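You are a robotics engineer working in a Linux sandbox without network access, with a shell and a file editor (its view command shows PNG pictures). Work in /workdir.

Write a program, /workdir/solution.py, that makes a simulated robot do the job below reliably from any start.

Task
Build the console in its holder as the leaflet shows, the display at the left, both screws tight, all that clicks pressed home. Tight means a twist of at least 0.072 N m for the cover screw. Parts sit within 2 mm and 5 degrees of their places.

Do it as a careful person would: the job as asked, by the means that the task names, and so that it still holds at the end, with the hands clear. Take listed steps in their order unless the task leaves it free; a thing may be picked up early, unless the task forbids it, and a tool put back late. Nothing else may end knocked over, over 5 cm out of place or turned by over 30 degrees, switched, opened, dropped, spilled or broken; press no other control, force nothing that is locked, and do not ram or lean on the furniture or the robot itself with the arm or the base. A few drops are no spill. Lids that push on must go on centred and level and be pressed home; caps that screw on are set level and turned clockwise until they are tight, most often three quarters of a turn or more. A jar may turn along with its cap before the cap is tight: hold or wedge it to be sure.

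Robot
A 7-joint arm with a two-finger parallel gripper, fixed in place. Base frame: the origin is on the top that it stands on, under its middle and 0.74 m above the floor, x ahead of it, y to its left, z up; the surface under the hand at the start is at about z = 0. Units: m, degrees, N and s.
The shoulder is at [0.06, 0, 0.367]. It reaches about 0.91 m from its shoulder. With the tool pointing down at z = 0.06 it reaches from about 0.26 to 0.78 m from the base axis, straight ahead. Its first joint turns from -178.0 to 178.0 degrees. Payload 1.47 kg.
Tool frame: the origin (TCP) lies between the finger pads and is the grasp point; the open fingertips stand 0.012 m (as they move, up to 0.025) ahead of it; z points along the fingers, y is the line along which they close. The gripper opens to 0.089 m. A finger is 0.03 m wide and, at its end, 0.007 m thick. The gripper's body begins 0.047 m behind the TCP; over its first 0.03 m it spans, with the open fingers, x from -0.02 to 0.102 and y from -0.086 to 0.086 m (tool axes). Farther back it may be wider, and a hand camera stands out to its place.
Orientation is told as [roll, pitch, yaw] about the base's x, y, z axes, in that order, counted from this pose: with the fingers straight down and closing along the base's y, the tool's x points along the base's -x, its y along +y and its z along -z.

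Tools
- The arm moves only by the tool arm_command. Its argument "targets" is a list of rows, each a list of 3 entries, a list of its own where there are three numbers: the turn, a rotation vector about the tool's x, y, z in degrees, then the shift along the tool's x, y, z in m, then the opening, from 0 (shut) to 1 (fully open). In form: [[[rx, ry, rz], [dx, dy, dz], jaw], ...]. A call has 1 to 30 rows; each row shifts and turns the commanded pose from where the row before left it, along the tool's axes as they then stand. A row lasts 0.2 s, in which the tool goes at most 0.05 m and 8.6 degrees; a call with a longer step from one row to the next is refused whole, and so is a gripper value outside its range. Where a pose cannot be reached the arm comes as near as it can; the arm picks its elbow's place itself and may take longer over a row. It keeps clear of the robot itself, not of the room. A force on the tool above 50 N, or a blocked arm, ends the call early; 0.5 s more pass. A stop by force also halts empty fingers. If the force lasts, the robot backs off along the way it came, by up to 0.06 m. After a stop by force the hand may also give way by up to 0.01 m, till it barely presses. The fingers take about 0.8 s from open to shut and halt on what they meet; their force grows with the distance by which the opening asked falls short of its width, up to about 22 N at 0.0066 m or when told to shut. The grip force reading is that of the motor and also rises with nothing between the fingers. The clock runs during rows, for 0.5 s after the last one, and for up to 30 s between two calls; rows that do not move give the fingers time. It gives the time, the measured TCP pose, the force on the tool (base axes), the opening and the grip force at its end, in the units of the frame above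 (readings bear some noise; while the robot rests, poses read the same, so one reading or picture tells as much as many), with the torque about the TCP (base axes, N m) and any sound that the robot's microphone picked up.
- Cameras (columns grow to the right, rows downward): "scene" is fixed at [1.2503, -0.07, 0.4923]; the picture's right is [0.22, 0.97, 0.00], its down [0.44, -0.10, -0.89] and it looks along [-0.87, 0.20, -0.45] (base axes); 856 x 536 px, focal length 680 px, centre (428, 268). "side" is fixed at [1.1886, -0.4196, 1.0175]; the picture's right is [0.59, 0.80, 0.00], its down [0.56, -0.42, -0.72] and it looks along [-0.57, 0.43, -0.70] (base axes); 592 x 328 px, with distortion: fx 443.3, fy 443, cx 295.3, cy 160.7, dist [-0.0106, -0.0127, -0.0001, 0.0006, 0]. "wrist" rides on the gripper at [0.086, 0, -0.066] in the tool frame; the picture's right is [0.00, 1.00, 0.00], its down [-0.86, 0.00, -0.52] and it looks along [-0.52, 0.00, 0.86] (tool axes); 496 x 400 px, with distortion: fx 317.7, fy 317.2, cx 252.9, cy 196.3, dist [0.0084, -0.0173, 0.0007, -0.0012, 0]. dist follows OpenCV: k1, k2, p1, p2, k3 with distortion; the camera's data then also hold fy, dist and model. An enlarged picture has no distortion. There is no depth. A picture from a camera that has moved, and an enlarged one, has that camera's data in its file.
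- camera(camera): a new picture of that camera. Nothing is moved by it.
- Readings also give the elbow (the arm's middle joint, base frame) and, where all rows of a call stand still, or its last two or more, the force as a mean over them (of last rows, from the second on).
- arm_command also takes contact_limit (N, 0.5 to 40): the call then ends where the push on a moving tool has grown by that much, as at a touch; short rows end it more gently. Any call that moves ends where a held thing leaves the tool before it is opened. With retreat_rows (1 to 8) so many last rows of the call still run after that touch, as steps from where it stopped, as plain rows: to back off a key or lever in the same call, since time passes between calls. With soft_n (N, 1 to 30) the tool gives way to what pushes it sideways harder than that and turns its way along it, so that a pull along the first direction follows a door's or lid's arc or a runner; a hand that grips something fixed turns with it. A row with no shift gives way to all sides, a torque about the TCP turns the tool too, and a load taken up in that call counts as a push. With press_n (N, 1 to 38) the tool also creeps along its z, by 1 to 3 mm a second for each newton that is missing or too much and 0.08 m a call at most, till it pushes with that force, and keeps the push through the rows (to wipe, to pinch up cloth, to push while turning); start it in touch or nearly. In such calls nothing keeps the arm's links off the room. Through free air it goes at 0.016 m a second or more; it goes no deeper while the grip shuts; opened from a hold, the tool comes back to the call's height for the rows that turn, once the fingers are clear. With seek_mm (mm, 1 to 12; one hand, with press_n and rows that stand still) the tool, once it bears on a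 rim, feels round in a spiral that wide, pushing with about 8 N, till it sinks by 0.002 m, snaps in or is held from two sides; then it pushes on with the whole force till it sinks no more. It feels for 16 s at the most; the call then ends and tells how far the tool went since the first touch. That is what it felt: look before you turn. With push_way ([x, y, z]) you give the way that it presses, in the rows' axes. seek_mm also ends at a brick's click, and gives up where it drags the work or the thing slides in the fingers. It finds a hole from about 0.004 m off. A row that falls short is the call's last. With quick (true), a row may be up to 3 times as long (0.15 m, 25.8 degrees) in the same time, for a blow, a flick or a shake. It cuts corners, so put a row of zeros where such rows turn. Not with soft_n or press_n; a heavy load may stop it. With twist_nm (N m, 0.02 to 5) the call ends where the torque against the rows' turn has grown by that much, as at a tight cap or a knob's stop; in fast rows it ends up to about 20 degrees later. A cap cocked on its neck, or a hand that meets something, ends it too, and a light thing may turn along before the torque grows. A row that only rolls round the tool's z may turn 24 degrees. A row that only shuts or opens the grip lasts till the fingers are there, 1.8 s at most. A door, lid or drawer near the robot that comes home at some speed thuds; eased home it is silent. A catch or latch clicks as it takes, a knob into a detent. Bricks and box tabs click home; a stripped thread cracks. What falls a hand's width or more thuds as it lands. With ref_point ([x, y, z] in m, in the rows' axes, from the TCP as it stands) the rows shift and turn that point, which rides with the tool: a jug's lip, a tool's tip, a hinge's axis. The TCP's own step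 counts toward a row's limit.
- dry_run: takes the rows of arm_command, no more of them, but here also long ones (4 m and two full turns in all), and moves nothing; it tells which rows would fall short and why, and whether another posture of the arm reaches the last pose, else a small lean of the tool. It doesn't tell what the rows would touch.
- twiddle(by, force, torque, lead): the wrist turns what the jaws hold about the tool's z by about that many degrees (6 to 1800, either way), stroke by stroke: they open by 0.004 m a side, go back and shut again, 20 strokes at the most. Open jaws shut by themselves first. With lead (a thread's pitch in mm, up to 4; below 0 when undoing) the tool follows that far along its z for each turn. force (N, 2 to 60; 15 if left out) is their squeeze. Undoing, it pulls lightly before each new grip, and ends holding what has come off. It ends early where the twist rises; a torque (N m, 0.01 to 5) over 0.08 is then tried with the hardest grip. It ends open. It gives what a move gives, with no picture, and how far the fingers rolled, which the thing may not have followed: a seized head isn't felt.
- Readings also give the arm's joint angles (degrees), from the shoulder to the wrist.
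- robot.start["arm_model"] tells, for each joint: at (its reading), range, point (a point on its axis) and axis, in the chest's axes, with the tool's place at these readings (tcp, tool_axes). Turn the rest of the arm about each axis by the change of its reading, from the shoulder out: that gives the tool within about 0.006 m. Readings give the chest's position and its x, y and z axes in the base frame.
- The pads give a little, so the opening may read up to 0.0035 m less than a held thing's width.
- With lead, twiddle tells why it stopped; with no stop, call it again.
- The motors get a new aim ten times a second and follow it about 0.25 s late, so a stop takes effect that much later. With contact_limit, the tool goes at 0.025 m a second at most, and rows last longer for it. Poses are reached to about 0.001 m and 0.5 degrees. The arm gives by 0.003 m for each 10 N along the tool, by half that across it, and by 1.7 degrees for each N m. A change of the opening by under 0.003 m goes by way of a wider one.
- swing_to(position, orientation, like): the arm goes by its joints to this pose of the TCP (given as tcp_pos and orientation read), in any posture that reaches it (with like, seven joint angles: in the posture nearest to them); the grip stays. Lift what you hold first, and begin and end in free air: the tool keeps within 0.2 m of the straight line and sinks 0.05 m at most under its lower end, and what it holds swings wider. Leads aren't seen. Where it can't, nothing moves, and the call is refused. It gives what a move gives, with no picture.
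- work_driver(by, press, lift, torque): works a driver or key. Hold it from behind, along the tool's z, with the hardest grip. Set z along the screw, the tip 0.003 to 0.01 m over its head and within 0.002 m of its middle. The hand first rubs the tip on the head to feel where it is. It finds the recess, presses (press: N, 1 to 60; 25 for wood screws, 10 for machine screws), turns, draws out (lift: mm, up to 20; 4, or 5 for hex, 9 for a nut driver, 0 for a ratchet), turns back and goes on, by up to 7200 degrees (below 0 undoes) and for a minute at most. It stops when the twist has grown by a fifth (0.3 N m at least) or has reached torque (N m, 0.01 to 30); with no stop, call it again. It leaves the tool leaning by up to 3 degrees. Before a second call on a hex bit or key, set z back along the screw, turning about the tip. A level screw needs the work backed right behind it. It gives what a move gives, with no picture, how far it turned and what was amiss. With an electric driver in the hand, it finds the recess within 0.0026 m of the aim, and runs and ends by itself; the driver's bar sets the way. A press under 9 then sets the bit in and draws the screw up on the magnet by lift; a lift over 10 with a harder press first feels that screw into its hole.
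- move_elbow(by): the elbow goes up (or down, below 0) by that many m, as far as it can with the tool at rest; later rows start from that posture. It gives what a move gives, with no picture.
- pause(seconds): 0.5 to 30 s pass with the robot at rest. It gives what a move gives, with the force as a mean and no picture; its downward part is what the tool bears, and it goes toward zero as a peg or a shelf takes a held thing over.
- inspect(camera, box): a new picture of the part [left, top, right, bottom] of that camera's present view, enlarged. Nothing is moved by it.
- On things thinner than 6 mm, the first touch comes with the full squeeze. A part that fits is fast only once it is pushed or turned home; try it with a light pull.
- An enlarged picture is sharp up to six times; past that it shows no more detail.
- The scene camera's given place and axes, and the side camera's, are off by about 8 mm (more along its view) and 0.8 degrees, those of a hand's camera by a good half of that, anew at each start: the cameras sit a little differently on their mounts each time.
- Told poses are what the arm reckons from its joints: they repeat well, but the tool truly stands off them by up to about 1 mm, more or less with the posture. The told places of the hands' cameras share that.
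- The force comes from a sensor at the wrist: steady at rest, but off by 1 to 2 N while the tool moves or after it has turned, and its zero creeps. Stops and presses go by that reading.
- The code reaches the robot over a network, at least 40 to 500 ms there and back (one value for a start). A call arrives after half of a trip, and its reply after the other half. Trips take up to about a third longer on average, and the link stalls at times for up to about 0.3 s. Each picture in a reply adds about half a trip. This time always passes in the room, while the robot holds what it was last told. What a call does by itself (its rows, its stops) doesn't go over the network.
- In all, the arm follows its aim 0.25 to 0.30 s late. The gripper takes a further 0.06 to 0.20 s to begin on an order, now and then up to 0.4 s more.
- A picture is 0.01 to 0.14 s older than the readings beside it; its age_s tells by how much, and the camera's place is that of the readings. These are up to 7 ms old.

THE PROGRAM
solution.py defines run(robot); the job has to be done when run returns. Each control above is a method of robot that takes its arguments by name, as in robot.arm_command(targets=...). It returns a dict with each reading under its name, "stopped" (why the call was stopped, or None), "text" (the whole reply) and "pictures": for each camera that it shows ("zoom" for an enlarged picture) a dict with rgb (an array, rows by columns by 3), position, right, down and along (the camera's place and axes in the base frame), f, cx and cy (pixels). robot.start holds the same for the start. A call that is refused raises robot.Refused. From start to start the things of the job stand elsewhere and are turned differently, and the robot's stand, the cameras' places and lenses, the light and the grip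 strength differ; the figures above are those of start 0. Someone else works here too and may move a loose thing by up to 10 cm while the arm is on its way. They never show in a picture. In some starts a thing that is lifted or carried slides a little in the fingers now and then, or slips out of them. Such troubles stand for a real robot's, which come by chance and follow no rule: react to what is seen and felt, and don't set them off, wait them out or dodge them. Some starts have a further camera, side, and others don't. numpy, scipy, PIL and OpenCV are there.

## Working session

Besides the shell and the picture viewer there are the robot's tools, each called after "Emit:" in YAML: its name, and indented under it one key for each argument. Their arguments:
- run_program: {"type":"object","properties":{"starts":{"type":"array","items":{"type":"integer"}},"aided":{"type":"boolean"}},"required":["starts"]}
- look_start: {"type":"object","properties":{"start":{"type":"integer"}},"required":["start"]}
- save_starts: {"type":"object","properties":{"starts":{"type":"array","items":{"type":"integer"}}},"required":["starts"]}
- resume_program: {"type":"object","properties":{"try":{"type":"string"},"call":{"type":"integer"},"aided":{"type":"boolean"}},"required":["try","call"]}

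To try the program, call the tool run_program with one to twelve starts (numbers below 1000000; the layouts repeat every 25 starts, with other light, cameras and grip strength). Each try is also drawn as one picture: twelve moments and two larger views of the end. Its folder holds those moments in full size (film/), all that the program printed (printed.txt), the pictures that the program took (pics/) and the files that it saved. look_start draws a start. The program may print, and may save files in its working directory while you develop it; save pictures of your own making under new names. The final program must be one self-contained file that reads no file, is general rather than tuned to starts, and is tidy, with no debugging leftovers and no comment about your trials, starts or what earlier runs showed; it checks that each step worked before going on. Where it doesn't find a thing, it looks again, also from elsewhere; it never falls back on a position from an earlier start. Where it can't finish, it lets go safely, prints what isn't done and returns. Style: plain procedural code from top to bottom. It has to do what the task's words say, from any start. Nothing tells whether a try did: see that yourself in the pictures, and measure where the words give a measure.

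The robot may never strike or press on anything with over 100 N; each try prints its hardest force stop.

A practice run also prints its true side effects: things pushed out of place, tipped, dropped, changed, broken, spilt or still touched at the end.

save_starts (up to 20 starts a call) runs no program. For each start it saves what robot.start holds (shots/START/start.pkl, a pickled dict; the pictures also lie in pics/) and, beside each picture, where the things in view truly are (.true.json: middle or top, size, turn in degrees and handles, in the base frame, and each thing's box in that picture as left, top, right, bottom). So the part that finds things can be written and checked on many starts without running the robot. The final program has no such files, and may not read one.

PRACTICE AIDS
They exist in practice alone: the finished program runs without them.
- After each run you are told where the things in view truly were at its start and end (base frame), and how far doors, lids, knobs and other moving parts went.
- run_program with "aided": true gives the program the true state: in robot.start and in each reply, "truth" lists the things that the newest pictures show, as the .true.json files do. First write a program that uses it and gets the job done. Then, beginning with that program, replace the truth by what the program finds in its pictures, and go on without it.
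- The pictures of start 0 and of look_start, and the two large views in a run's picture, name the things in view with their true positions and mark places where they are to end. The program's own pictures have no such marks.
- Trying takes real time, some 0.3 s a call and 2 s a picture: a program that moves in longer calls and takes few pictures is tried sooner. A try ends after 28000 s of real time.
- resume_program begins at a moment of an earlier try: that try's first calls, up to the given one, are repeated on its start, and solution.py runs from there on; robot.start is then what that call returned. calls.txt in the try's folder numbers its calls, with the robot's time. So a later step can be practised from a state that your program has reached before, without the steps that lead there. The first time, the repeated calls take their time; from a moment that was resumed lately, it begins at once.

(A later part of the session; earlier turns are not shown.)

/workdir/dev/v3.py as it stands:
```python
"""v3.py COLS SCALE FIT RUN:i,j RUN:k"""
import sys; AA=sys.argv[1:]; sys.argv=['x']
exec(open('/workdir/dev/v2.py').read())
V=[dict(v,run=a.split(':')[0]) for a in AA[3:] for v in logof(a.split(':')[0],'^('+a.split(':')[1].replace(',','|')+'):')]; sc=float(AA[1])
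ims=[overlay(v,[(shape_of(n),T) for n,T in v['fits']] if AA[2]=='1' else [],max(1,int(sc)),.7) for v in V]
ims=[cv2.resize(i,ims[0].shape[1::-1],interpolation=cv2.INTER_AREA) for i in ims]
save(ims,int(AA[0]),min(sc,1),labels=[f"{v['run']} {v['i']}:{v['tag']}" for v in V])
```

Emit:
run_program:
  starts: [208,209,210,211,212,213,214,215]

```text
start 208: the program ran to its end; ended at 1364 s after 803 calls; force stops 0; side effects: none; picture: runs/056_start208/film.png
truly, at the start (base frame, m): console shell middle [0.683, 0.171, 0.013], turned 48.0 degrees; display board middle [0.596, 0.264, 0.008], turned -58.0 degrees; key board middle [0.589, 0.429, 0.017], turned -94.0 degrees; console cover middle [0.411, -0.107, 0.013], turned 41.0 degrees; green button middle [0.261, 0.035, 0.011], turned -87.0 degrees; yellow button middle [0.197, -0.055, 0.011], turned -148.0 degrees; red button middle [0.549, 0.066, 0.011], turned 143.0 degrees; cover screw middle [0.223, -0.078, 0.009], turned 94.0 degrees; beeper middle [0.685, 0.3, 0.008], turned 130.0 degrees; display window middle [0.405, 0.338, 0.005], turned 58.0 degrees; speed knob middle [0.414, 0.242, 0.008], turned 4.0 degrees; safety tag middle [0.459, 0.217, 0.012], turned 58.0 degrees
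truly, at the end (base frame, m): console shell middle [0.445, 0.092, 0.021], turned -135.0 degrees; display board middle [0.493, 0.14, 0.023], turned -135.0 degrees; key board middle [0.419, 0.066, 0.032], turned -135.0 degrees; console cover middle [0.445, 0.092, 0.029], turned -135.0 degrees; green button middle [0.445, 0.092, 0.033], turned -57.0 degrees; yellow button middle [0.43, 0.077, 0.033], turned -88.0 degrees; red button middle [0.415, 0.062, 0.033], turned 173.0 degrees; cover screw middle [0.357, 0.004, 0.032], turned -62.0 degrees; cover screw middle [0.532, 0.18, 0.032], turned 126.0 degrees; beeper middle [0.372, 0.019, 0.019], turned 145.0 degrees; display window middle [0.493, 0.14, 0.039], turned 45.0 degrees; speed knob middle [0.396, 0.044, 0.046], turned 19.0 degrees; safety tag middle [0.374, 0.02, 0.049], turned 45.0 degrees; cross screwdriver middle [0.424, -0.207, 0.015], turned 46.0 degrees; console leaflet middle [0.678, -0.145, 0.133], turned -135.0 degrees
The left screw is tight: it bore 0.14 N m.
The right screw is tight: it bore 0.18 N m.
The console is built.

start 209: the program ran to its end; ended at 1317 s after 958 calls; force stops 0; side effects: none; picture: runs/056_start209/film.png
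truly, at the start (base frame, m): console shell middle [0.5, 0.089, 0.013], turned -44.0 degrees; display board middle [0.324, -0.152, 0.008], turned 100.0 degrees; key board middle [0.22, 0.036, 0.017], turned -1.0 degrees; console cover middle [0.704, -0.193, 0.013], turned -44.0 degrees; green button middle [0.597, -0.294, 0.011], turned -48.0 degrees; yellow button middle [0.662, -0.251, 0.011], turned -152.0 degrees; red button middle [0.56, -0.098, 0.011], turned 150.0 degrees; cover screw middle [0.73, -0.328, 0.017], turned -45.0 degrees; cover screw middle [0.754, -0.352, 0.017], turned -45.0 degrees; beeper middle [0.239, 0.229, 0.008], turned -138.0 degrees; display window middle [0.284, 0.177, 0.005], turned 179.0 degrees; speed knob middle [0.521, -0.053, 0.008], turned -156.0 degrees; safety tag middle [0.507, -0.274, 0.012], turned 34.0 degrees
truly, at the end (base frame, m): console shell middle [0.474, -0.121, 0.021], turned -45.0 degrees; display board middle [0.425, -0.072, 0.023], turned -45.0 degrees; key board middle [0.499, -0.146, 0.032], turned -45.0 degrees; console cover middle [0.473, -0.121, 0.029], turned -45.0 degrees; green button middle [0.474, -0.12, 0.033], turned -63.0 degrees; yellow button middle [0.489, -0.135, 0.033], turned -167.0 degrees; red button middle [0.504, -0.15, 0.033], turned 150.0 degrees; cover screw middle [0.561, -0.209, 0.032], turned -74.0 degrees; display window middle [0.426, -0.072, 0.039], turned 135.0 degrees; speed knob middle [0.522, -0.168, 0.046], turned 144.0 degrees; safety tag middle [0.545, -0.192, 0.049], turned -45.0 degrees; cross screwdriver middle [0.813, -0.142, 0.015], turned 156.0 degrees; console leaflet middle [0.654, 0.18, 0.133], turned -42.0 degrees
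The left screw is tight: it bore 0.17 N m.
The driver slipped out of the hand.
The right screw is tight: it bore 0.15 N m.
The console is built.

start 210: the program ran to its end; ended at 1715 s after 1016 calls; force stops 0; side effects: none; picture: runs/056_start210/film.png
truly, at the start (base frame, m): console shell middle [0.748, -0.188, 0.013], turned -13.0 degrees; display board middle [0.571, 0.066, 0.008], turned 1.0 degrees; key board middle [0.691, -0.028, 0.017], turned -174.0 degrees; console cover middle [0.21, -0.209, 0.013], turned 177.0 degrees; green button middle [0.143, -0.084, 0.011], turned -94.0 degrees; yellow button middle [0.272, 0.021, 0.011], turned -33.0 degrees; red button middle [0.46, -0.234, 0.011], turned 107.0 degrees; cover screw middle [0.233, -0.13, 0.009], turned -9.0 degrees; cover screw middle [0.068, -0.135, 0.017], turned 180.0 degrees; beeper middle [0.752, -0.079, 0.008], turned 143.0 degrees; display window middle [0.847, -0.051, 0.005], turned -134.0 degrees; speed knob middle [0.466, -0.296, 0.008], turned -63.0 degrees; safety tag middle [0.446, -0.007, 0.012], turned -94.0 degrees; cross screwdriver middle [0.132, -0.3, 0.015], turned -11.0 degrees; console leaflet middle [0.446, -0.462, 0.133], turned -179.0 degrees
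truly, at the end (base frame, m): console shell middle [0.43, -0.1, 0.021], turned 180.0 degrees; display board middle [0.498, -0.101, 0.023], turned 180.0 degrees; key board middle [0.394, -0.1, 0.032], turned 180.0 degrees; console cover middle [0.43, -0.1, 0.029], turned 180.0 degrees; green button middle [0.43, -0.101, 0.033], turned -52.0 degrees; yellow button middle [0.409, -0.101, 0.033], turned -34.0 degrees; red button middle [0.388, -0.1, 0.033], turned 136.0 degrees; cover screw middle [0.306, -0.1, 0.032], turned 5.0 degrees; cover screw middle [0.554, -0.1, 0.032], turned -109.0 degrees; beeper middle [0.327, -0.1, 0.019], turned 94.0 degrees; display window middle [0.498, -0.101, 0.039], turned 180.0 degrees; speed knob middle [0.362, -0.1, 0.046], turned -33.0 degrees; safety tag middle [0.329, -0.1, 0.049], turned 0.0 degrees; cross screwdriver middle [0.131, -0.301, 0.015], turned -12.0 degrees; console leaflet middle [0.446, -0.462, 0.133], turned -179.0 degrees
The driver slipped out of the hand.
The left screw is tight: it bore 0.20 N m.
The right screw is tight: it bore 0.19 N m.
The driver slipped out of the hand.
The console is built.

start 211: the program ran to its end; ended at 1575 s after 951 calls; force stops 0; side effects: none; picture: runs/056_start211/film.png
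truly, at the start (base frame, m): console shell middle [0.714, -0.249, 0.013], turned -178.0 degrees; display board middle [0.743, -0.06, 0.008], turned -86.0 degrees; key board middle [0.793, 0.106, 0.017], turned 168.0 degrees; console cover middle [0.277, -0.153, 0.013], turned 179.0 degrees; green button middle [0.512, -0.264, 0.011], turned -158.0 degrees; yellow button middle [0.537, 0.026, 0.011], turned 166.0 degrees; red button middle [0.305, 0.029, 0.011], turned 102.0 degrees; cover screw middle [0.288, 0.107, 0.009], turned -169.0 degrees; cover screw middle [0.232, -0.062, 0.009], turned 161.0 degrees; beeper middle [0.459, 0.056, 0.008], turned -20.0 degrees; display window middle [0.825, -0.082, 0.005], turned 126.0 degrees; speed knob middle [0.535, -0.179, 0.008], turned 128.0 degrees; safety tag middle [0.484, -0.147, 0.012], turned -116.0 degrees; console leaflet middle [0.48, -0.404, 0.133], turned 180.0 degrees; cross screwdriver middle [0.246, -0.242, 0.015], turned -6.0 degrees
truly, at the end (base frame, m): console shell middle [0.479, -0.05, 0.021], turned 180.0 degrees; display board middle [0.547, -0.049, 0.023], turned -180.0 degrees; key board middle [0.443, -0.05, 0.032], turned -180.0 degrees; console cover middle [0.479, -0.049, 0.029], turned 180.0 degrees; green button middle [0.479, -0.05, 0.033], turned -158.0 degrees; yellow button middle [0.458, -0.05, 0.033], turned 166.0 degrees; red button middle [0.437, -0.05, 0.033], turned 102.0 degrees; cover screw middle [0.355, -0.05, 0.032], turned 138.0 degrees; beeper middle [0.376, -0.05, 0.019], turned -35.0 degrees; display window middle [0.547, -0.049, 0.039], turned 180.0 degrees; speed knob middle [0.411, -0.05, 0.046], turned 145.0 degrees; safety tag middle [0.378, -0.049,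 0.049], turned -180.0 degrees; cross screwdriver middle [0.247, -0.241, 0.015], turned -7.0 degrees; console leaflet middle [0.48, -0.404, 0.133], turned 180.0 degrees
The cover slipped out of the hand.
The left screw is tight: it bore 0.17 N m.
The right screw is tight: it bore 0.21 N m.
The console is built.

start 212: the program ran to its end; ended at 1235 s after 863 calls; force stops 0; side effects: none; picture: runs/056_start212/film.png
truly, at the start (base frame, m): console shell middle [0.265, 0.412, 0.013], turned 1.0 degrees; display board middle [0.313, 0.076, 0.008], turned -65.0 degrees; key board middle [-0.031, 0.256, 0.017], turned -104.0 degrees; console cover middle [0.586, 0.377, 0.013], turned 3.0 degrees; green button middle [0.668, 0.206, 0.011], turned -65.0 degrees; yellow button middle [0.477, 0.085, 0.011], turned -32.0 degrees; red button middle [0.494, 0.173, 0.011], turned -150.0 degrees; cover screw middle [0.525, 0.137, 0.009], turned 84.0 degrees; cover screw middle [0.616, 0.148, 0.009], turned -4.0 degrees; beeper middle [0.12, 0.35, 0.008], turned 32.0 degrees; display window middle [0.199, 0.277, 0.005], turned -102.0 degrees; speed knob middle [0.442, 0.127, 0.008], turned -131.0 degrees; safety tag middle [0.61, 0.215, 0.012], turned -148.0 degrees; console leaflet middle [0.349, 0.61, 0.133], turned 1.0 degrees
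truly, at the end (base frame, m): console shell middle [0.419, 0.25, 0.021], turned 0.0 degrees; display board middle [0.352, 0.25, 0.023], turned 0.0 degrees; key board middle [0.455, 0.25, 0.032], turned 0.0 degrees; console cover middle [0.42, 0.25, 0.029], turned 0.0 degrees; green button middle [0.419, 0.25, 0.033], turned -79.0 degrees; yellow button middle [0.44, 0.25, 0.033], turned -47.0 degrees; red button middle [0.461, 0.25, 0.033], turned -150.0 degrees; cover screw middle [0.295, 0.25, 0.032], turned 45.0 degrees; cover screw middle [0.543, 0.25, 0.032], turned -44.0 degrees; beeper middle [0.522, 0.25, 0.019], turned -43.0 degrees; display window middle [0.352, 0.25, 0.039], turned -180.0 degrees; speed knob middle [0.487, 0.25, 0.046], turned -146.0 degrees; safety tag middle [0.521, 0.25, 0.049], turned -180.0 degrees; cross screwdriver middle [0.703, 0.469, 0.013], turned -170.0 degrees; console leaflet middle [0.349, 0.61, 0.133], turned 1.0 degrees
The driver slipped out of the hand.
The left screw is tight: it bore 0.23 N m.
The right screw is tight: it bore 0.22 N m.
The console is built.

start 213: the program ran to its end; ended at 337 s after 409 calls; force stops 0; side effects: none; picture: runs/056_start213/film.png
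truly, at the start (base frame, m): console shell middle [0.538, -0.077, 0.013], turned 153.0 degrees; display board middle [0.817, -0.049, 0.008], turned 164.0 degrees; key board middle [0.596, -0.349, 0.017], turned -127.0 degrees; console cover middle [0.321, -0.305, 0.013], turned 172.0 degrees; green button middle [0.161, -0.197, 0.011], turned 140.0 degrees; yellow button middle [0.216, -0.151, 0.011], turned -176.0 degrees; red button middle [0.294, -0.175, 0.011], turned -30.0 degrees; cover screw middle [0.26, -0.068, 0.009], turned -166.0 degrees; cover screw middle [0.118, -0.235, 0.017], turned 180.0 degrees; beeper middle [0.809, -0.166, 0.008], turned 48.0 degrees; display window middle [0.74, -0.355, 0.005], turned -37.0 degrees; speed knob middle [0.428, -0.396, 0.008], turned -100.0 degrees; safety tag middle [0.285, -0.104, 0.012], turned 60.0 degrees; cross screwdriver middle [0.229, -0.4, 0.015], turned 1.0 degrees; console leaflet middle [0.473, -0.559, 0.133], turned -178.0 degrees
truly, at the end (base frame, m): console shell middle [0.495, -0.109, 0.013], turned 175.0 degrees; display board middle [0.817, -0.049, 0.008], turned 164.0 degrees; key board middle [0.596, -0.349, 0.017], turned -127.0 degrees; console cover middle [0.321, -0.305, 0.013], turned 172.0 degrees; green button middle [0.161, -0.197, 0.011], turned 140.0 degrees; yellow button middle [0.216, -0.151, 0.011], turned -176.0 degrees; red button middle [0.294, -0.175, 0.011], turned -30.0 degrees; cover screw middle [0.26, -0.068, 0.009], turned -166.0 degrees; cover screw middle [0.118, -0.235, 0.017], turned 180.0 degrees; beeper middle [0.809, -0.166, 0.008], turned 48.0 degrees; display window middle [0.74, -0.355, 0.005], turned -37.0 degrees; speed knob middle [0.428, -0.396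, 0.008], turned -100.0 degrees; safety tag middle [0.285, -0.104, 0.012], turned 60.0 degrees
The shell slipped out of the hand.
Stopped because the shell was not found. Not done: shell, display board, key board, beeper, green button, yellow button, red button, cover, left screw, right screw, tightening the screws, window, knob, safety tag.

start 214: the program ran to its end; ended at 1673 s after 971 calls; force stops 0; side effects: none; picture: runs/056_start214/film.png
truly, at the start (base frame, m): console shell middle [0.663, -0.181, 0.013], turned -6.0 degrees; display board middle [0.695, 0.019, 0.008], turned 106.0 degrees; key board middle [0.771, -0.092, 0.017], turned 166.0 degrees; console cover middle [0.303, -0.183, 0.013], turned 176.0 degrees; green button middle [0.325, 0.048, 0.011], turned 45.0 degrees; yellow button middle [0.485, 0.075, 0.011], turned -74.0 degrees; red button middle [0.416, 0.049, 0.011], turned -28.0 degrees; cover screw middle [0.229, -0.023, 0.009], turned -134.0 degrees; beeper middle [0.579, 0.029, 0.008], turned 76.0 degrees; display window middle [0.807, 0.099, 0.005], turned 102.0 degrees; speed knob middle [0.413, 0.104, 0.008], turned -81.0 degrees; safety tag middle [0.305, 0.003, 0.012], turned -161.0 degrees; console leaflet middle [0.471, -0.414, 0.133], turned 178.0 degrees; cross screwdriver middle [0.281, -0.259, 0.015], turned -2.0 degrees
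truly, at the end (base frame, m): console shell middle [0.48, -0.051, 0.021], turned 180.0 degrees; display board middle [0.548, -0.051, 0.023], turned 180.0 degrees; key board middle [0.445, -0.051, 0.032], turned 180.0 degrees; console cover middle [0.48, -0.051, 0.029], turned 180.0 degrees; green button middle [0.481, -0.051, 0.033], turned 30.0 degrees; yellow button middle [0.46, -0.051, 0.033], turned -88.0 degrees; red button middle [0.439, -0.051, 0.033], turned -43.0 degrees; cover screw middle [0.604, -0.051, 0.032], turned 144.0 degrees; cover screw middle [0.356, -0.05, 0.032], turned -143.0 degrees; beeper middle [0.377, -0.05, 0.019], turned 76.0 degrees; display window middle [0.548, -0.051, 0.039], turned 180.0 degrees; speed knob middle [0.413, -0.051, 0.046], turned -97.0 degrees; safety tag middle [0.379, -0.051, 0.049], turned 180.0 degrees; cross screwdriver middle [0.282, -0.263, 0.012], turned -6.0 degrees; console leaflet middle [0.471, -0.414, 0.133], turned 178.0 degrees
The shell slipped out of the hand.
The cover slipped out of the hand.
The driver slipped out of the hand.
The left screw is tight: it bore 0.20 N m.
The right screw is tight: it bore 0.21 N m.
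The console is built.

start 215: the program ran to its end; ended at 1442 s after 903 calls; force stops 0; side effects: none; picture: runs/056_start215/film.png
truly, at the start (base frame, m): console shell middle [0.659, -0.23, 0.013], turned -177.0 degrees; display board middle [0.522, 0.088, 0.008], turned -68.0 degrees; key board middle [0.705, -0.129, 0.017], turned -178.0 degrees; console cover middle [0.28, -0.218, 0.013], turned 179.0 degrees; green button middle [0.253, -0.153, 0.011], turned 97.0 degrees; yellow button middle [0.349, -0.283, 0.011], turned -7.0 degrees; red button middle [0.504, -0.017, 0.011], turned -24.0 degrees; beeper middle [0.644, -0.3, 0.008], turned -107.0 degrees; display window middle [0.798, -0.331, 0.005], turned -82.0 degrees; speed knob middle [0.593, -0.157, 0.008], turned -96.0 degrees; safety tag middle [0.463, -0.008, 0.012], turned -171.0 degrees
truly, at the end (base frame, m): console shell middle [0.48, -0.1, 0.021], turned 180.0 degrees; display board middle [0.548, -0.1, 0.023], turned 180.0 degrees; key board middle [0.444, -0.1, 0.032], turned -180.0 degrees; console cover middle [0.48, -0.1, 0.029], turned 180.0 degrees; green button middle [0.48, -0.1, 0.033], turned 142.0 degrees; yellow button middle [0.459, -0.1, 0.033], turned -7.0 degrees; red button middle [0.438, -0.1, 0.033], turned -24.0 degrees; cover screw middle [0.356, -0.1, 0.032], turned 21.0 degrees; cover screw middle [0.604, -0.1, 0.032], turned -115.0 degrees; beeper middle [0.377, -0.1, 0.019], turned -82.0 degrees; display window middle [0.548, -0.1, 0.039], turned 0.0 degrees; speed knob middle [0.412, -0.1, 0.046], turned -81.0 degrees; safety tag middle [0.379, -0.099, 0.049], turned 180.0 degrees; cross screwdriver middle [0.216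, -0.286, 0.015], turned 2.0 degrees; console leaflet middle [0.499, -0.457, 0.133], turned 179.0 degrees
The left screw is tight: it bore 0.15 N m.
The right screw is tight: it bore 0.23 N m.
The console is built.
```

View /workdir/runs/056_start213/film.png

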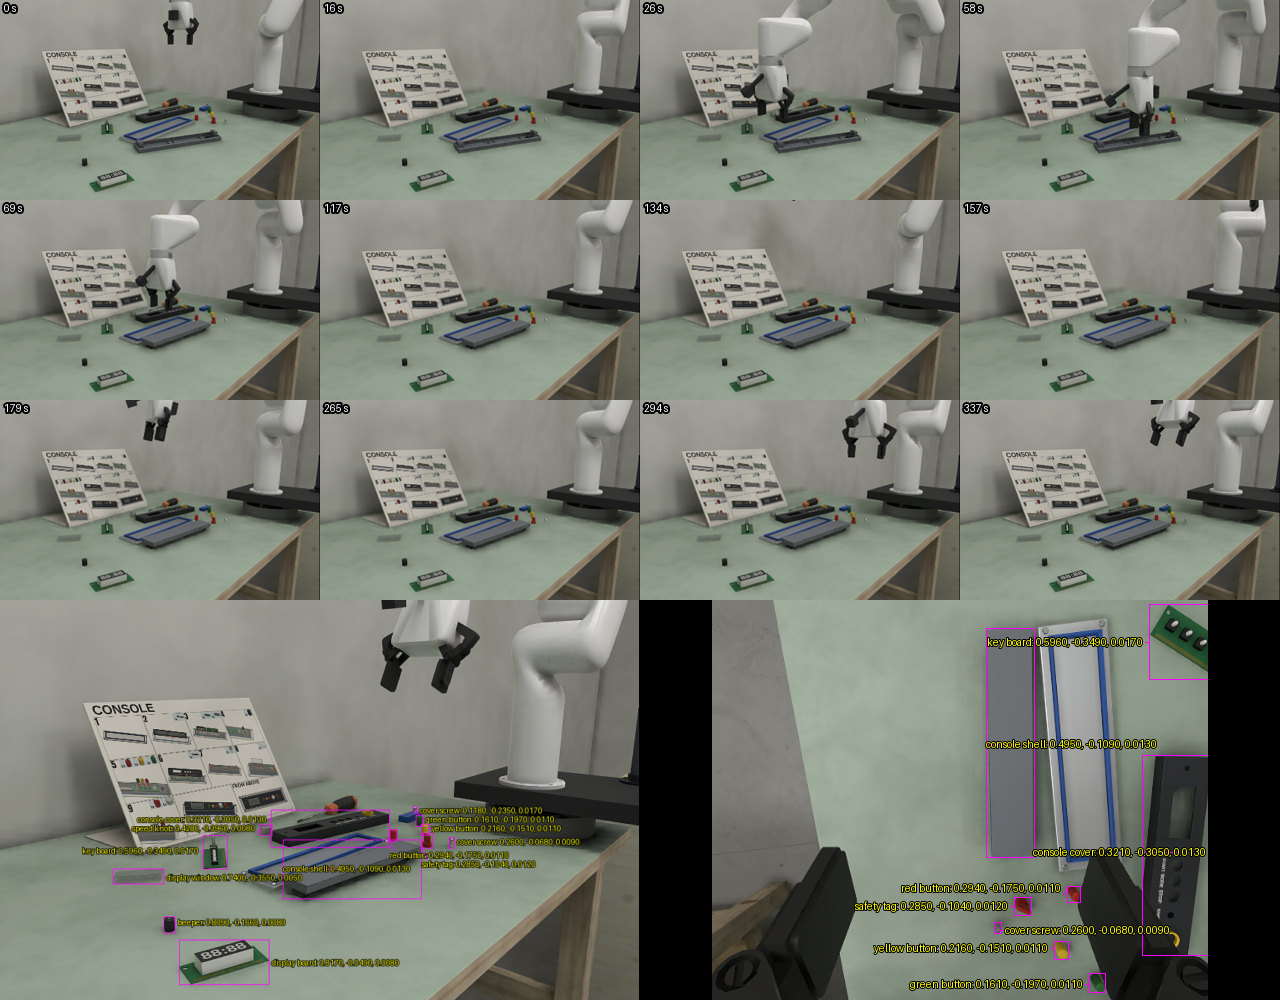

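```bash
cd /workdir; ls runs/056_start213; ls runs/056_start213/pics | wc -l; ls runs/056_start213/pics | head -8; ls runs/056_start213/pics | tail -4; grep -v inspect runs/056_start213/calls.txt | cut -c1-170 | head -90
```

```text
calls.txt
film
film.png
pics
printed.txt
solution.py
650
000_scene.json
000_scene.png
000_side.json
000_side.png
000_wrist.json
000_wrist.png
005_wrist.json
005_wrist.png
435_zoom.json
435_zoom.png
436_zoom.json
436_zoom.png
1 1.0 s arm_command
2 4.3 s swing_to
3 5.3 s arm_command
4 5.4 s camera
5 6.4 s swing_to
6 7.5 s arm_command
9 9.0 s camera
19 12.7 s swing_to
20 13.7 s arm_command
21 13.8 s camera
31 18.7 s swing_to
32 20.5 s arm_command
33 20.6 s camera
43 25.4 s swing_to
44 26.4 s arm_command
46 28.7 s swing_to
47 29.8 s arm_command
49 33.1 s swing_to
50 34.2 s arm_command
52 36.3 s swing_to
53 37.3 s arm_command
55 52.5 s arm_command
56 54.8 s swing_to
57 55.9 s arm_command
59 58.0 s arm_command
61 59.4 s arm_command
62 62.1 s arm_command
63 64.0 s arm_command
65 65.5 s arm_command
66 67.3 s swing_to
67 69.2 s arm_command
68 70.1 s swing_to
69 71.1 s arm_command
71 72.7 s arm_command
73 75.1 s swing_to
74 76.2 s arm_command
75 77.6 s arm_command
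76 77.7 s camera
86 81.7 s swing_to
87 83.5 s arm_command
88 83.6 s camera
98 117.5 s swing_to
99 119.3 s arm_command
100 119.4 s camera
110 125.4 s swing_to
111 127.3 s arm_command
112 127.4 s camera
122 134.2 s swing_to
123 136.0 s arm_command
124 136.1 s camera
134 141.3 s swing_to
135 142.3 s arm_command
136 142.4 s camera
146 148.0 s swing_to
147 149.1 s arm_command
148 149.1 s camera
158 154.2 s swing_to
159 155.3 s arm_command
160 155.4 s camera
170 160.8 s swing_to
171 161.8 s arm_command
172 161.9 s camera
182 167.0 s swing_to
183 168.1 s arm_command
184 168.2 s camera
194 172.4 s swing_to
195 173.5 s arm_command
196 173.6 s camera
206 179.2 s swing_to
207 180.3 s arm_command
208 180.4 s camera
218 185.6 s swing_to
219 186.6 s arm_command
220 186.7 s camera
230 190.7 s swing_to
231 192.5 s arm_command
232 192.6 s camera
242 225.7 s swing_to
243 226.8 s arm_command
244 226.9 s camera
254 230.1 s swing_to
255 231.2 s arm_command
256 231.2 s camera
266 264.7 s swing_to
267 265.8 s arm_command
268 265.9 s camera
278 271.1 s swing_to
279 272.1 s arm_command
280 272.2 s camera
290 278.8 s swing_to
```

```bash
cd /workdir && for d in runs/055_start*; do echo $d; cat $d/printed.txt | cut -c1-600; done; cat dev/flips.py; cat dev/mk.py; grep -l "FAIL\|Stopped" runs/04*/printed.txt | while read f; do echo $f $(grep -o "Stopped because[^.]*" $f | head -1); done
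```

```text
runs/055_start11
shell off ok 55; display off ok 122; key boa off ok 188; red but off ok 354; cover off FAIL 470 the hand has no room to move the cover; calls 543 time 899 cpu 248 odd 0
runs/055_start13
shell off ok 67; display seat ok 132; key boa off ok 181; green b seat ok 278; cover seat ok 372; driver off off ok 393; window off off off ok 495; calls 672 time 1027 cpu 195 odd 0
runs/055_start14
shell off ok 55; display seat ok 120; key boa off ok 141; green b off ok 266; cover off seat ok 467; driver off off ok 528; window off off off FAIL 626 the window could not be picked up; calls 1385 time 1375 cpu 420 odd 0
runs/055_start2
shell seat ok 54; display boar off FAIL 127 the display board could not be picked up; key boa seat ok 2174; yellow  seat ok 2273; cover off off ok 2306; driver off off ok 2445; window off off FAIL 2557 the window was not found; calls 3139 time 3574 cpu 1279 odd 1
runs/055_start3
shell seat ok 54; display off ok 76; key boa seat ok 167; yellow butto off FAIL 189 the hand has no room to move the toppled yellow button; cover off FAIL 229 the cover would not go into its seat; calls 567 time 846 cpu 136 odd 2
runs/055_start4
shell seat ok 54; display off ok 75; key boa off ok 140; red but seat ok 256; cover seat ok 289; driver off off ok 335; window off off off ok 435; calls 611 time 706 cpu 133 odd 0
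runs/055_start6
shell off ok 54; display seat ok 120; key boa off ok 192; red button off FAIL 257 the hand has no room to move the toppled red button; cover seat ok 303; driver off off ok 324; window off off off FAIL 428 the window was not found; calls 1071 time 1033 cpu 349 odd 0
runs/055_start9
shell seat ok 55; display boar off FAIL 153 the display board was not found; key board seat FAIL 505 the key board would not go into its seat; calls 925 time 922 cpu 225 odd 0

# ---- practice: round parts are stood on their heads on purpose
def _run(robot):
    global standing_form
    rig=new_rig(robot); survey(rig); real=standing_form
    for n in ('knob','beeper','red button'):
        try:
            standing_form=lambda rig,f,*a:f
            for _ in range(4):
                if n in rig['poses']: stand_up(rig,n)
            f=locate(rig,n); print(n,'->',f,end='; ')
            if f.startswith('toppled'):
                long,wide,_=PARTS[f]['size']; R=turn(z=180)
                grip=R@upright(2-long/2,0,4.9,180)@DOWN@turn(y=-8)@shift(16,0,-tip_reach(wide))
                opts=[(s@turn(z=y)@turn(y=-79)@shift(long/2)@R,grip,wide,.02*k) for k,s in enumerate(free_spots(rig,f,rig['poses'][f])[:40]) for y in(0,40,-40,80,-80)]
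                opts+=[(o[0]@R@shift(-long/2)@turn(y=5)@shift(long/2)@R,o[1],o[2],o[3]+5) for o in opts]
                goal=next(workable(rig,f,opts))[0]
                for _ in range(3):
                    if f in rig['poses'] and try_to_take(rig,f,[(grip,wide,0)]) and set_down(rig,goal): forget(rig,f)
            standing_form=real; say('FLIPPED',n); c=CALLS[0]
            fetch(rig,n,[o[1:] for o in moving_grips(n,None)[:1]]); put_aside(rig); print('ok',c,CALLS[0])
        except (RuntimeError,robot.Refused) as e:
            print('FAIL',e); stand_clear(rig)
"""mk.py            -> solution.py with harness
mk.py RUN CALL   -> resume harness
mk.py final"""
import sys,glob,pickle,base64,zlib
s=''.join(open(f).read() for f in sorted(glob.glob('/workdir/src/[a-z]_*.py')))
if sys.argv[1:]!=['final']: s+=open('/workdir/dev/h1.py').read()
if len(sys.argv)>2:
    R=pickle.load(open(glob.glob(f'/workdir/runs/{sys.argv[1]}*')[0]+'/rigs.pkl','rb')); c=int(sys.argv[2])
    s+=f'''
_nm,_a,_rig,_w=pickle.loads(zlib.decompress(base64.b64decode({base64.b64encode(zlib.compress(R[c]))!r})))
CALLS[0]={c}
def new_rig(robot):
    rig=dict(_rig,robot=robot,wrist=dict(_w,rgb=np.zeros((400,496,3),np.uint8))); rig['finger sights']=[0]; note(rig,robot.start if 'tcp_pos' in robot.start else robot.pause(seconds=0.5))
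    rig['fixtures']['wall']=(WALL,rig['fixtures']['wall'][1])
    return rig
def survey(rig): pass
STEPS=STEPS[STEPS.index(_a[0]) if _nm=='fit_part' else 10:]
'''
    if len(sys.argv)>3: s+=f'STEPS=STEPS[:{sys.argv[3]}]\n'
open('/workdir/solution.py','w').write(s)
runs/040_start11/printed.txt
runs/040_start13/printed.txt
runs/040_start2/printed.txt
runs/040_start3/printed.txt
runs/040_start6/printed.txt
runs/040_start9/printed.txt
runs/041_start102/printed.txt Stopped because the hand has no room to move the toppled left screw
runs/043_start6/printed.txt Stopped because test over
runs/048_start112/printed.txt Stopped because the hand has no room to move the key board
runs/048_start113/printed.txt Stopped because row 3 steps farther than a row can; nothing moved
runs/049_start137/printed.txt Stopped because the driver was not found
```

```bash
cd /workdir && cat dev/h1.py | cut -c1-220; cat src/b_shape.py | grep -A2 "^def "
```

```text
# ---- dev harness
import pickle, time, traceback, base64, zlib
np.set_printoptions(precision=1,suppress=True,linewidth=200)
LOG=[]; STACK=[]; CALLS=[0]; NOW=[0.0]; TRACE=[]; RIGS={}
def say(*a):
    TRACE.append('%4d %6.1f '%(CALLS[0],NOW[0])+'  '*len(STACK)+' '.join(str(x) for x in a))
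def short(x):
    if isinstance(x,np.ndarray) and x.shape==(4,4):
        return '<%.1f %.1f %.1f y%.1f t%.1f>'%(*x[:3,3],yaw_of(x),min(tilt_of(x),tilt_of(x@DOWN)))
    if isinstance(x,(float,np.floating)): return '%.3g'%x if abs(x)<10 else '%.1f'%x
    if isinstance(x,(tuple,list)): return '('+' '.join(short(y) for y in x[:5])+')'
    if isinstance(x,dict) or callable(x) or hasattr(x,'__next__'): return ''
    return str(x)
def keep(rig,v,tag):
    LOG.append(dict({k:v[k] for k in('f','centre','pose','tool','told')},png=cv2.imencode('.png',v['rgb'])[1],tag=tag,width=rig['width'],mount=rig['mount'],fits=[])); v['log']=LOG[-1]; v['n']=len(LOG)-1
_look=look
def look(rig,points=None):
    v=_look(rig,points)
    if 'panorama' not in STACK: keep(rig,v,'/'.join(s[:9] for s in STACK[-2:])+':'+str(CALLS[0]))
    return v
_pan=panorama
def panorama(rig):
    STACK.append('panorama'); v=_pan(rig); STACK.pop(); keep(rig,v,'pan'); say('panorama',len(LOG)-1); return v
_refine=refine
def refine(shape,pose,views,*a,**k):
    r=_refine(shape,pose,views,*a,**k)
    if not set(STACK)&{'spot_parts','calibrate_mount','find_leaflet','fit_fallen','close_fit','standing_form'}:
        n=next((n for n in PARTS if PARTS[n]['shape'] is shape),'holder' if shape is HOLDER else shape)
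        for v in views:
            if 'log' in v: v['log']['fits']=[f for f in v['log']['fits'] if not(f[0] is n or (isinstance(n,str) and f[0]==n))]+[(n,r[0])]
        if 'measure_driver' not in STACK: say('refine',n if isinstance(n,str) else '',[v.get('n') for v in views],'%.2f'%r[1],to_six(inverse(pose)@r[0]).round(2).tolist())
    return r
_cf=close_fit
def close_fit(n,pose,views):
    r=_cf(n,pose,views)
    for v in views: v['log']['fits']=[(n,r[0])]
    TRACE[-1]+=str([v['n'] for v in views]); return r
_ln=look_near
def look_near(rig,n,last,short):
    _ln(rig,n,last,short); f=known_form(rig,n)
    for l in LOG[-2:]: l['fits']=[(f,rig['poses'][f])] if f else []; l['near']=(n,last)
    return f,rig['poses'].get(f)
def traced(name,extra=None):
    f=globals()[name]
    def g(*a,**k):
        at=len(TRACE); say(name,*[short(x) for x in a]); STACK.append(name)
        try: r=f(*a,**k)
        finally: STACK.pop()
        tail='-> '+short(r)+(' '+extra(a[0]) if extra else '')
        if len(TRACE)==at+1: TRACE[-1]+=' '+tail
        else: say(name,tail)
        return r
    globals()[name]=g
FORCE=lambda rig:'F%s w%.1f'%(force(rig),rig['width'])
for n in 'standing_form leaning_fit driver_in_line survey holder_bearing calibrate_mount find_leaflet travel approach relocate set_down put_in offer press_home looks_seated put_aside fetch tip_driver line_up_driver lay_d
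    if n in globals(): traced(n)
for n in 'take release lower push'.split(): traced(n,FORCE)
traced('check_grip',lambda rig:str(to_six(rig['held'])))
traced('measure_driver',lambda rig:str(driver_tip(rig)))
traced('drive',lambda rig:FORCE(rig)+' z%.1f'%rig['tool'][2,3])
traced('stroke')
_spot=spot_parts
def spot_parts(rig,views):
    had=set(rig['poses']); STACK.append('spot_parts'); _spot(rig,views); STACK.pop()
    for n in rig['poses']:
        if n not in had: say('spotted',n,short(rig['poses'][n]))
    for v in views: v['log']['fits']=list(rig['poses'].items())
    say('unknown:',[n for n in THINGS if not known_form(rig,n)])
_travel=travel
def travel(rig,goal,*a):
    state=dict({k:v for k,v in rig.items() if k not in('robot','reply','finger sights','wrist')},reply={'joint angles':rig['reply']['joint angles']}); state=pickle.dumps((state,goal)); c=CALLS[0]
    ok=_travel(rig,goal,*a)
    if not ok: RIGS[-c]=state; say('!travel failed',-c,rig['reply']['joint angles'],short(rig['tool']))
    return ok
def marked(name):
    f=globals()[name]
    def g(rig,*a):
        RIGS[CALLS[0]]=pickle.dumps((name,a,{k:v for k,v in rig.items() if k not in('robot','reply','finger sights','wrist')},{k:v for k,v in rig['wrist'].items() if k in('f','centre','told')}))
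        return f(rig,*a)
    globals()[name]=g; traced(name)
for n in('fit_part','tighten_screws','tighten'): marked(n)
class Spy:
    def __init__(s,r): s.r=r; s.start=r.start; s.Refused=r.Refused
    def __getattr__(s,k):
        def f(**a):
            CALLS[0]+=1
            try: r=getattr(s.r,k)(**a)
            except s.Refused as e: say('!REFUSED',k,str(e)[:200]); raise
            NOW[0]=r.get('time',NOW[0])
            if r.get('stopped') and 'contact_limit' not in a: say('!STOP',k,r['stopped'][:160])
            for l in r['text'].splitlines():
                if l.startswith('heard'): say('!'+l[:100] if 'snap' not in l else l[:60])
            return r
        return f
_run=run
def run(robot):
    t=time.process_time()
    try: _run(Spy(robot))
    except Exception: traceback.print_exc()
    print('calls',CALLS[0],'time %.0f cpu %.0f'%(NOW[0],time.process_time()-t),'odd',sum('!' in l for l in TRACE))
    pickle.dump(LOG,open('log.pkl','wb')); pickle.dump(RIGS,open('rigs.pkl','wb')); open('trace.txt','w').write('\n'.join(TRACE)+'\n')
def line(a, b, gap=1.5):
    a, b = np.array(a, float), np.array(b, float)
    count = max(2, int(round(length(b - a) / gap)))
--
def rectangle(x, y, z, long, wide, gap=1.5):
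    ends = [(x + i * long / 2, y + j * wide / 2, z) for i, j in ((-1, -1), (1, -1), (1, 1), (-1, 1))]
    return sum((line(ends[i - 1], ends[i], gap) for i in range(4)), [])
--
def circle(x, y, z, radius, count=32):
    angle = (np.arange(count) + 0.5) * 2 * np.pi / count
    cos, sin = np.cos(angle), np.sin(angle)
--
def solid_box(x, y, low, high, long, wide):
    limits = [x + long / 2, y + wide / 2, high, long / 2 - x, wide / 2 - y, -low]
    return [("solid", np.r_[np.eye(3), -np.eye(3)], np.array(limits, float))]
--
def solid_round(x, y, low, high, radius):
    angle = np.arange(20) * np.pi / 10
    normals = np.r_[np.c_[np.cos(angle), np.sin(angle), 0 * angle], [[0, 0, 1], [0, 0, -1]]]
--
def block(x, y, low, high, long, wide, gap=1.5):
    items = rectangle(x, y, low, long, wide, gap) + rectangle(x, y, high, long, wide, gap)
    for i, j in ((-1, -1), (1, -1), (1, 1), (-1, 1)):
--
def post(x, y, low, high, radius, count=8):
    heights = low + (high - low) * (np.arange(count) + 0.5) / count
    rings = np.array([(x, y, z, radius) for z in heights], float)
--
def placed(shape, pose):
    """The same shape, taken to a pose."""
    items = []
```

```bash
cd /workdir && for s in 2 9; do grep -n "look_near\|panorama" runs/055_start$s/trace.txt | head -10 | cut -c1-150; done; grep -n "look_near cover" -A3 runs/055_start3/trace.txt | head -8 | cut -c1-150
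```

```text
7:  18    8.9   panorama 3
9:  30   20.9   panorama 4
11:  42   31.2   panorama 5
71:  75  102.5     look_near  shell <417.7 248.8 8.8 y0.1 t0.0> 0
73:  88  108.6       panorama 15
75: 100  116.5       panorama 16
78: 100  116.5     look_near -> (shell <408.1 263.8 12.5 y7.1 t0.3>)
129: 142  211.1     look_near  display board <316.7 228.0 72.4 y-4.5 t0.1> 0
131: 155  218.2       panorama 26
133: 167  226.2       panorama 27
7:  19    9.0   panorama 3
9:  31   17.5   panorama 4
11:  43   22.9   panorama 5
71:  77   84.5     look_near  shell <475.4 -118.4 9.4 y-45.5 t6.2> 0
73:  90   89.9       panorama 15
75: 102   94.5       panorama 16
78: 102   94.5     look_near -> (shell <478.2 -116.3 10.7 y-45.5 t7.0>)
148: 168  211.7     look_near  display board <434.3 -111.5 71.8 y-43.8 t0.0> 0
150: 181  216.3       panorama 30
152: 193  221.1       panorama 31
```

```bash
cd /workdir && python dev/v3.py 2 0.6 0 055_start2:26 055_start9:30; ls runs/056_start213/pics | sed -n 40,140p | grep wrist.png; cat runs/056_start213/pics/436_zoom.json; sed -n 1,58p src/d_fit.py
```

```text
036_wrist.png
087_wrist.png
100_wrist.png
113_wrist.png
{"position": [0.497, -0.0566, 0.4004], "right": [-0.131, -0.9914, 0.0023], "down": [-0.9824, 0.1301, 0.1336], "along": [-0.1328, 0.0153, -0.9911], "f": 856.9, "cx": -170.4, "cy": -161.2, "age_s": 0.02}
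# ---------------------------------------------------------------- fitting shapes to pictures

def make_view(picture):
    """A picture without distortion, with its camera's pose as it was told."""
    rgb, f, fy = picture["rgb"], picture["f"], picture.get("fy", picture["f"])
    centre = np.array([picture["cx"], picture["cy"]]) - 0.5
    if np.any(picture.get("dist", 0)):
        lens = np.array([[f, 0, centre[0]], [0, fy, centre[1]], [0, 0, 1]])
        maps = cv2.initUndistortRectifyMap(lens, np.array(picture["dist"], float), None, lens,
                                           rgb.shape[1::-1], cv2.CV_32FC1)
        rgb = cv2.remap(rgb, *maps, cv2.INTER_CUBIC, borderMode=cv2.BORDER_REPLICATE)
    pose = shift(*1000 * np.array(picture["position"]))
    pose[:3, :3] = Rotation.from_matrix(np.c_[picture["right"], picture["down"], picture["along"]]).as_matrix()
    return {"rgb": rgb, "light": rgb.astype(np.float32), "f": np.array([f, fy]),
            "centre": centre, "told": pose, "pose": pose, "hiders": []}


def pixels(view, points):
    local = (np.asarray(points, float) - view["pose"][:3, 3]) @ view["pose"][:3, :3]
    return view["centre"] + view["f"] * local[..., :2] / np.maximum(local[..., 2:], 1.0)


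def on_level(view, uv, height):
    """Where the rays through these pixels meet a level plane."""
    flat = (np.asarray(uv, float) - view["centre"]) / view["f"]
    rays = np.concatenate([flat, np.ones_like(flat[..., :1])], -1) @ view["pose"][:3, :3].T
    eye = view["pose"][:3, 3]
    return eye + rays * (height - eye[2]) / np.minimum(rays[..., 2:], -1e-3)


def inside(view, uv, margin=2):
    rows, columns = view["rgb"].shape[:2]
    return np.all((uv > margin) & (uv < np.array([columns, rows]) - 1 - margin), -1)


def sample(image, uv):
    uv = np.asarray(uv, np.float32)
    grid = uv.reshape(len(uv), -1, 2)
    values = cv2.remap(image, grid[..., 0], grid[..., 1], cv2.INTER_LINEAR, borderMode=cv2.BORDER_REPLICATE)
    return values.reshape(uv.shape[:-1] + image.shape[2:])


def hidden(points, eye, things):
    """Which points lie behind a solid of these (shape, pose) pairs, seen from the eye."""
    covered = np.zeros(len(points), bool)
    for shape, pose in things:
        back = inverse(pose)
        local = apply(back, points)
        rays = apply(back, eye) - local
        for kind, normals, limits in shape:
            if kind == "solid":
                rate = normals @ rays.T + 1e-9
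                cut = (limits[:, None] - 0.12 - normals @ local.T) / rate
                covered |= np.where(rate < 0, cut, 0).max(0, initial=0) < np.where(rate > 0, cut, 1).min(0, initial=1)
    return covered
```

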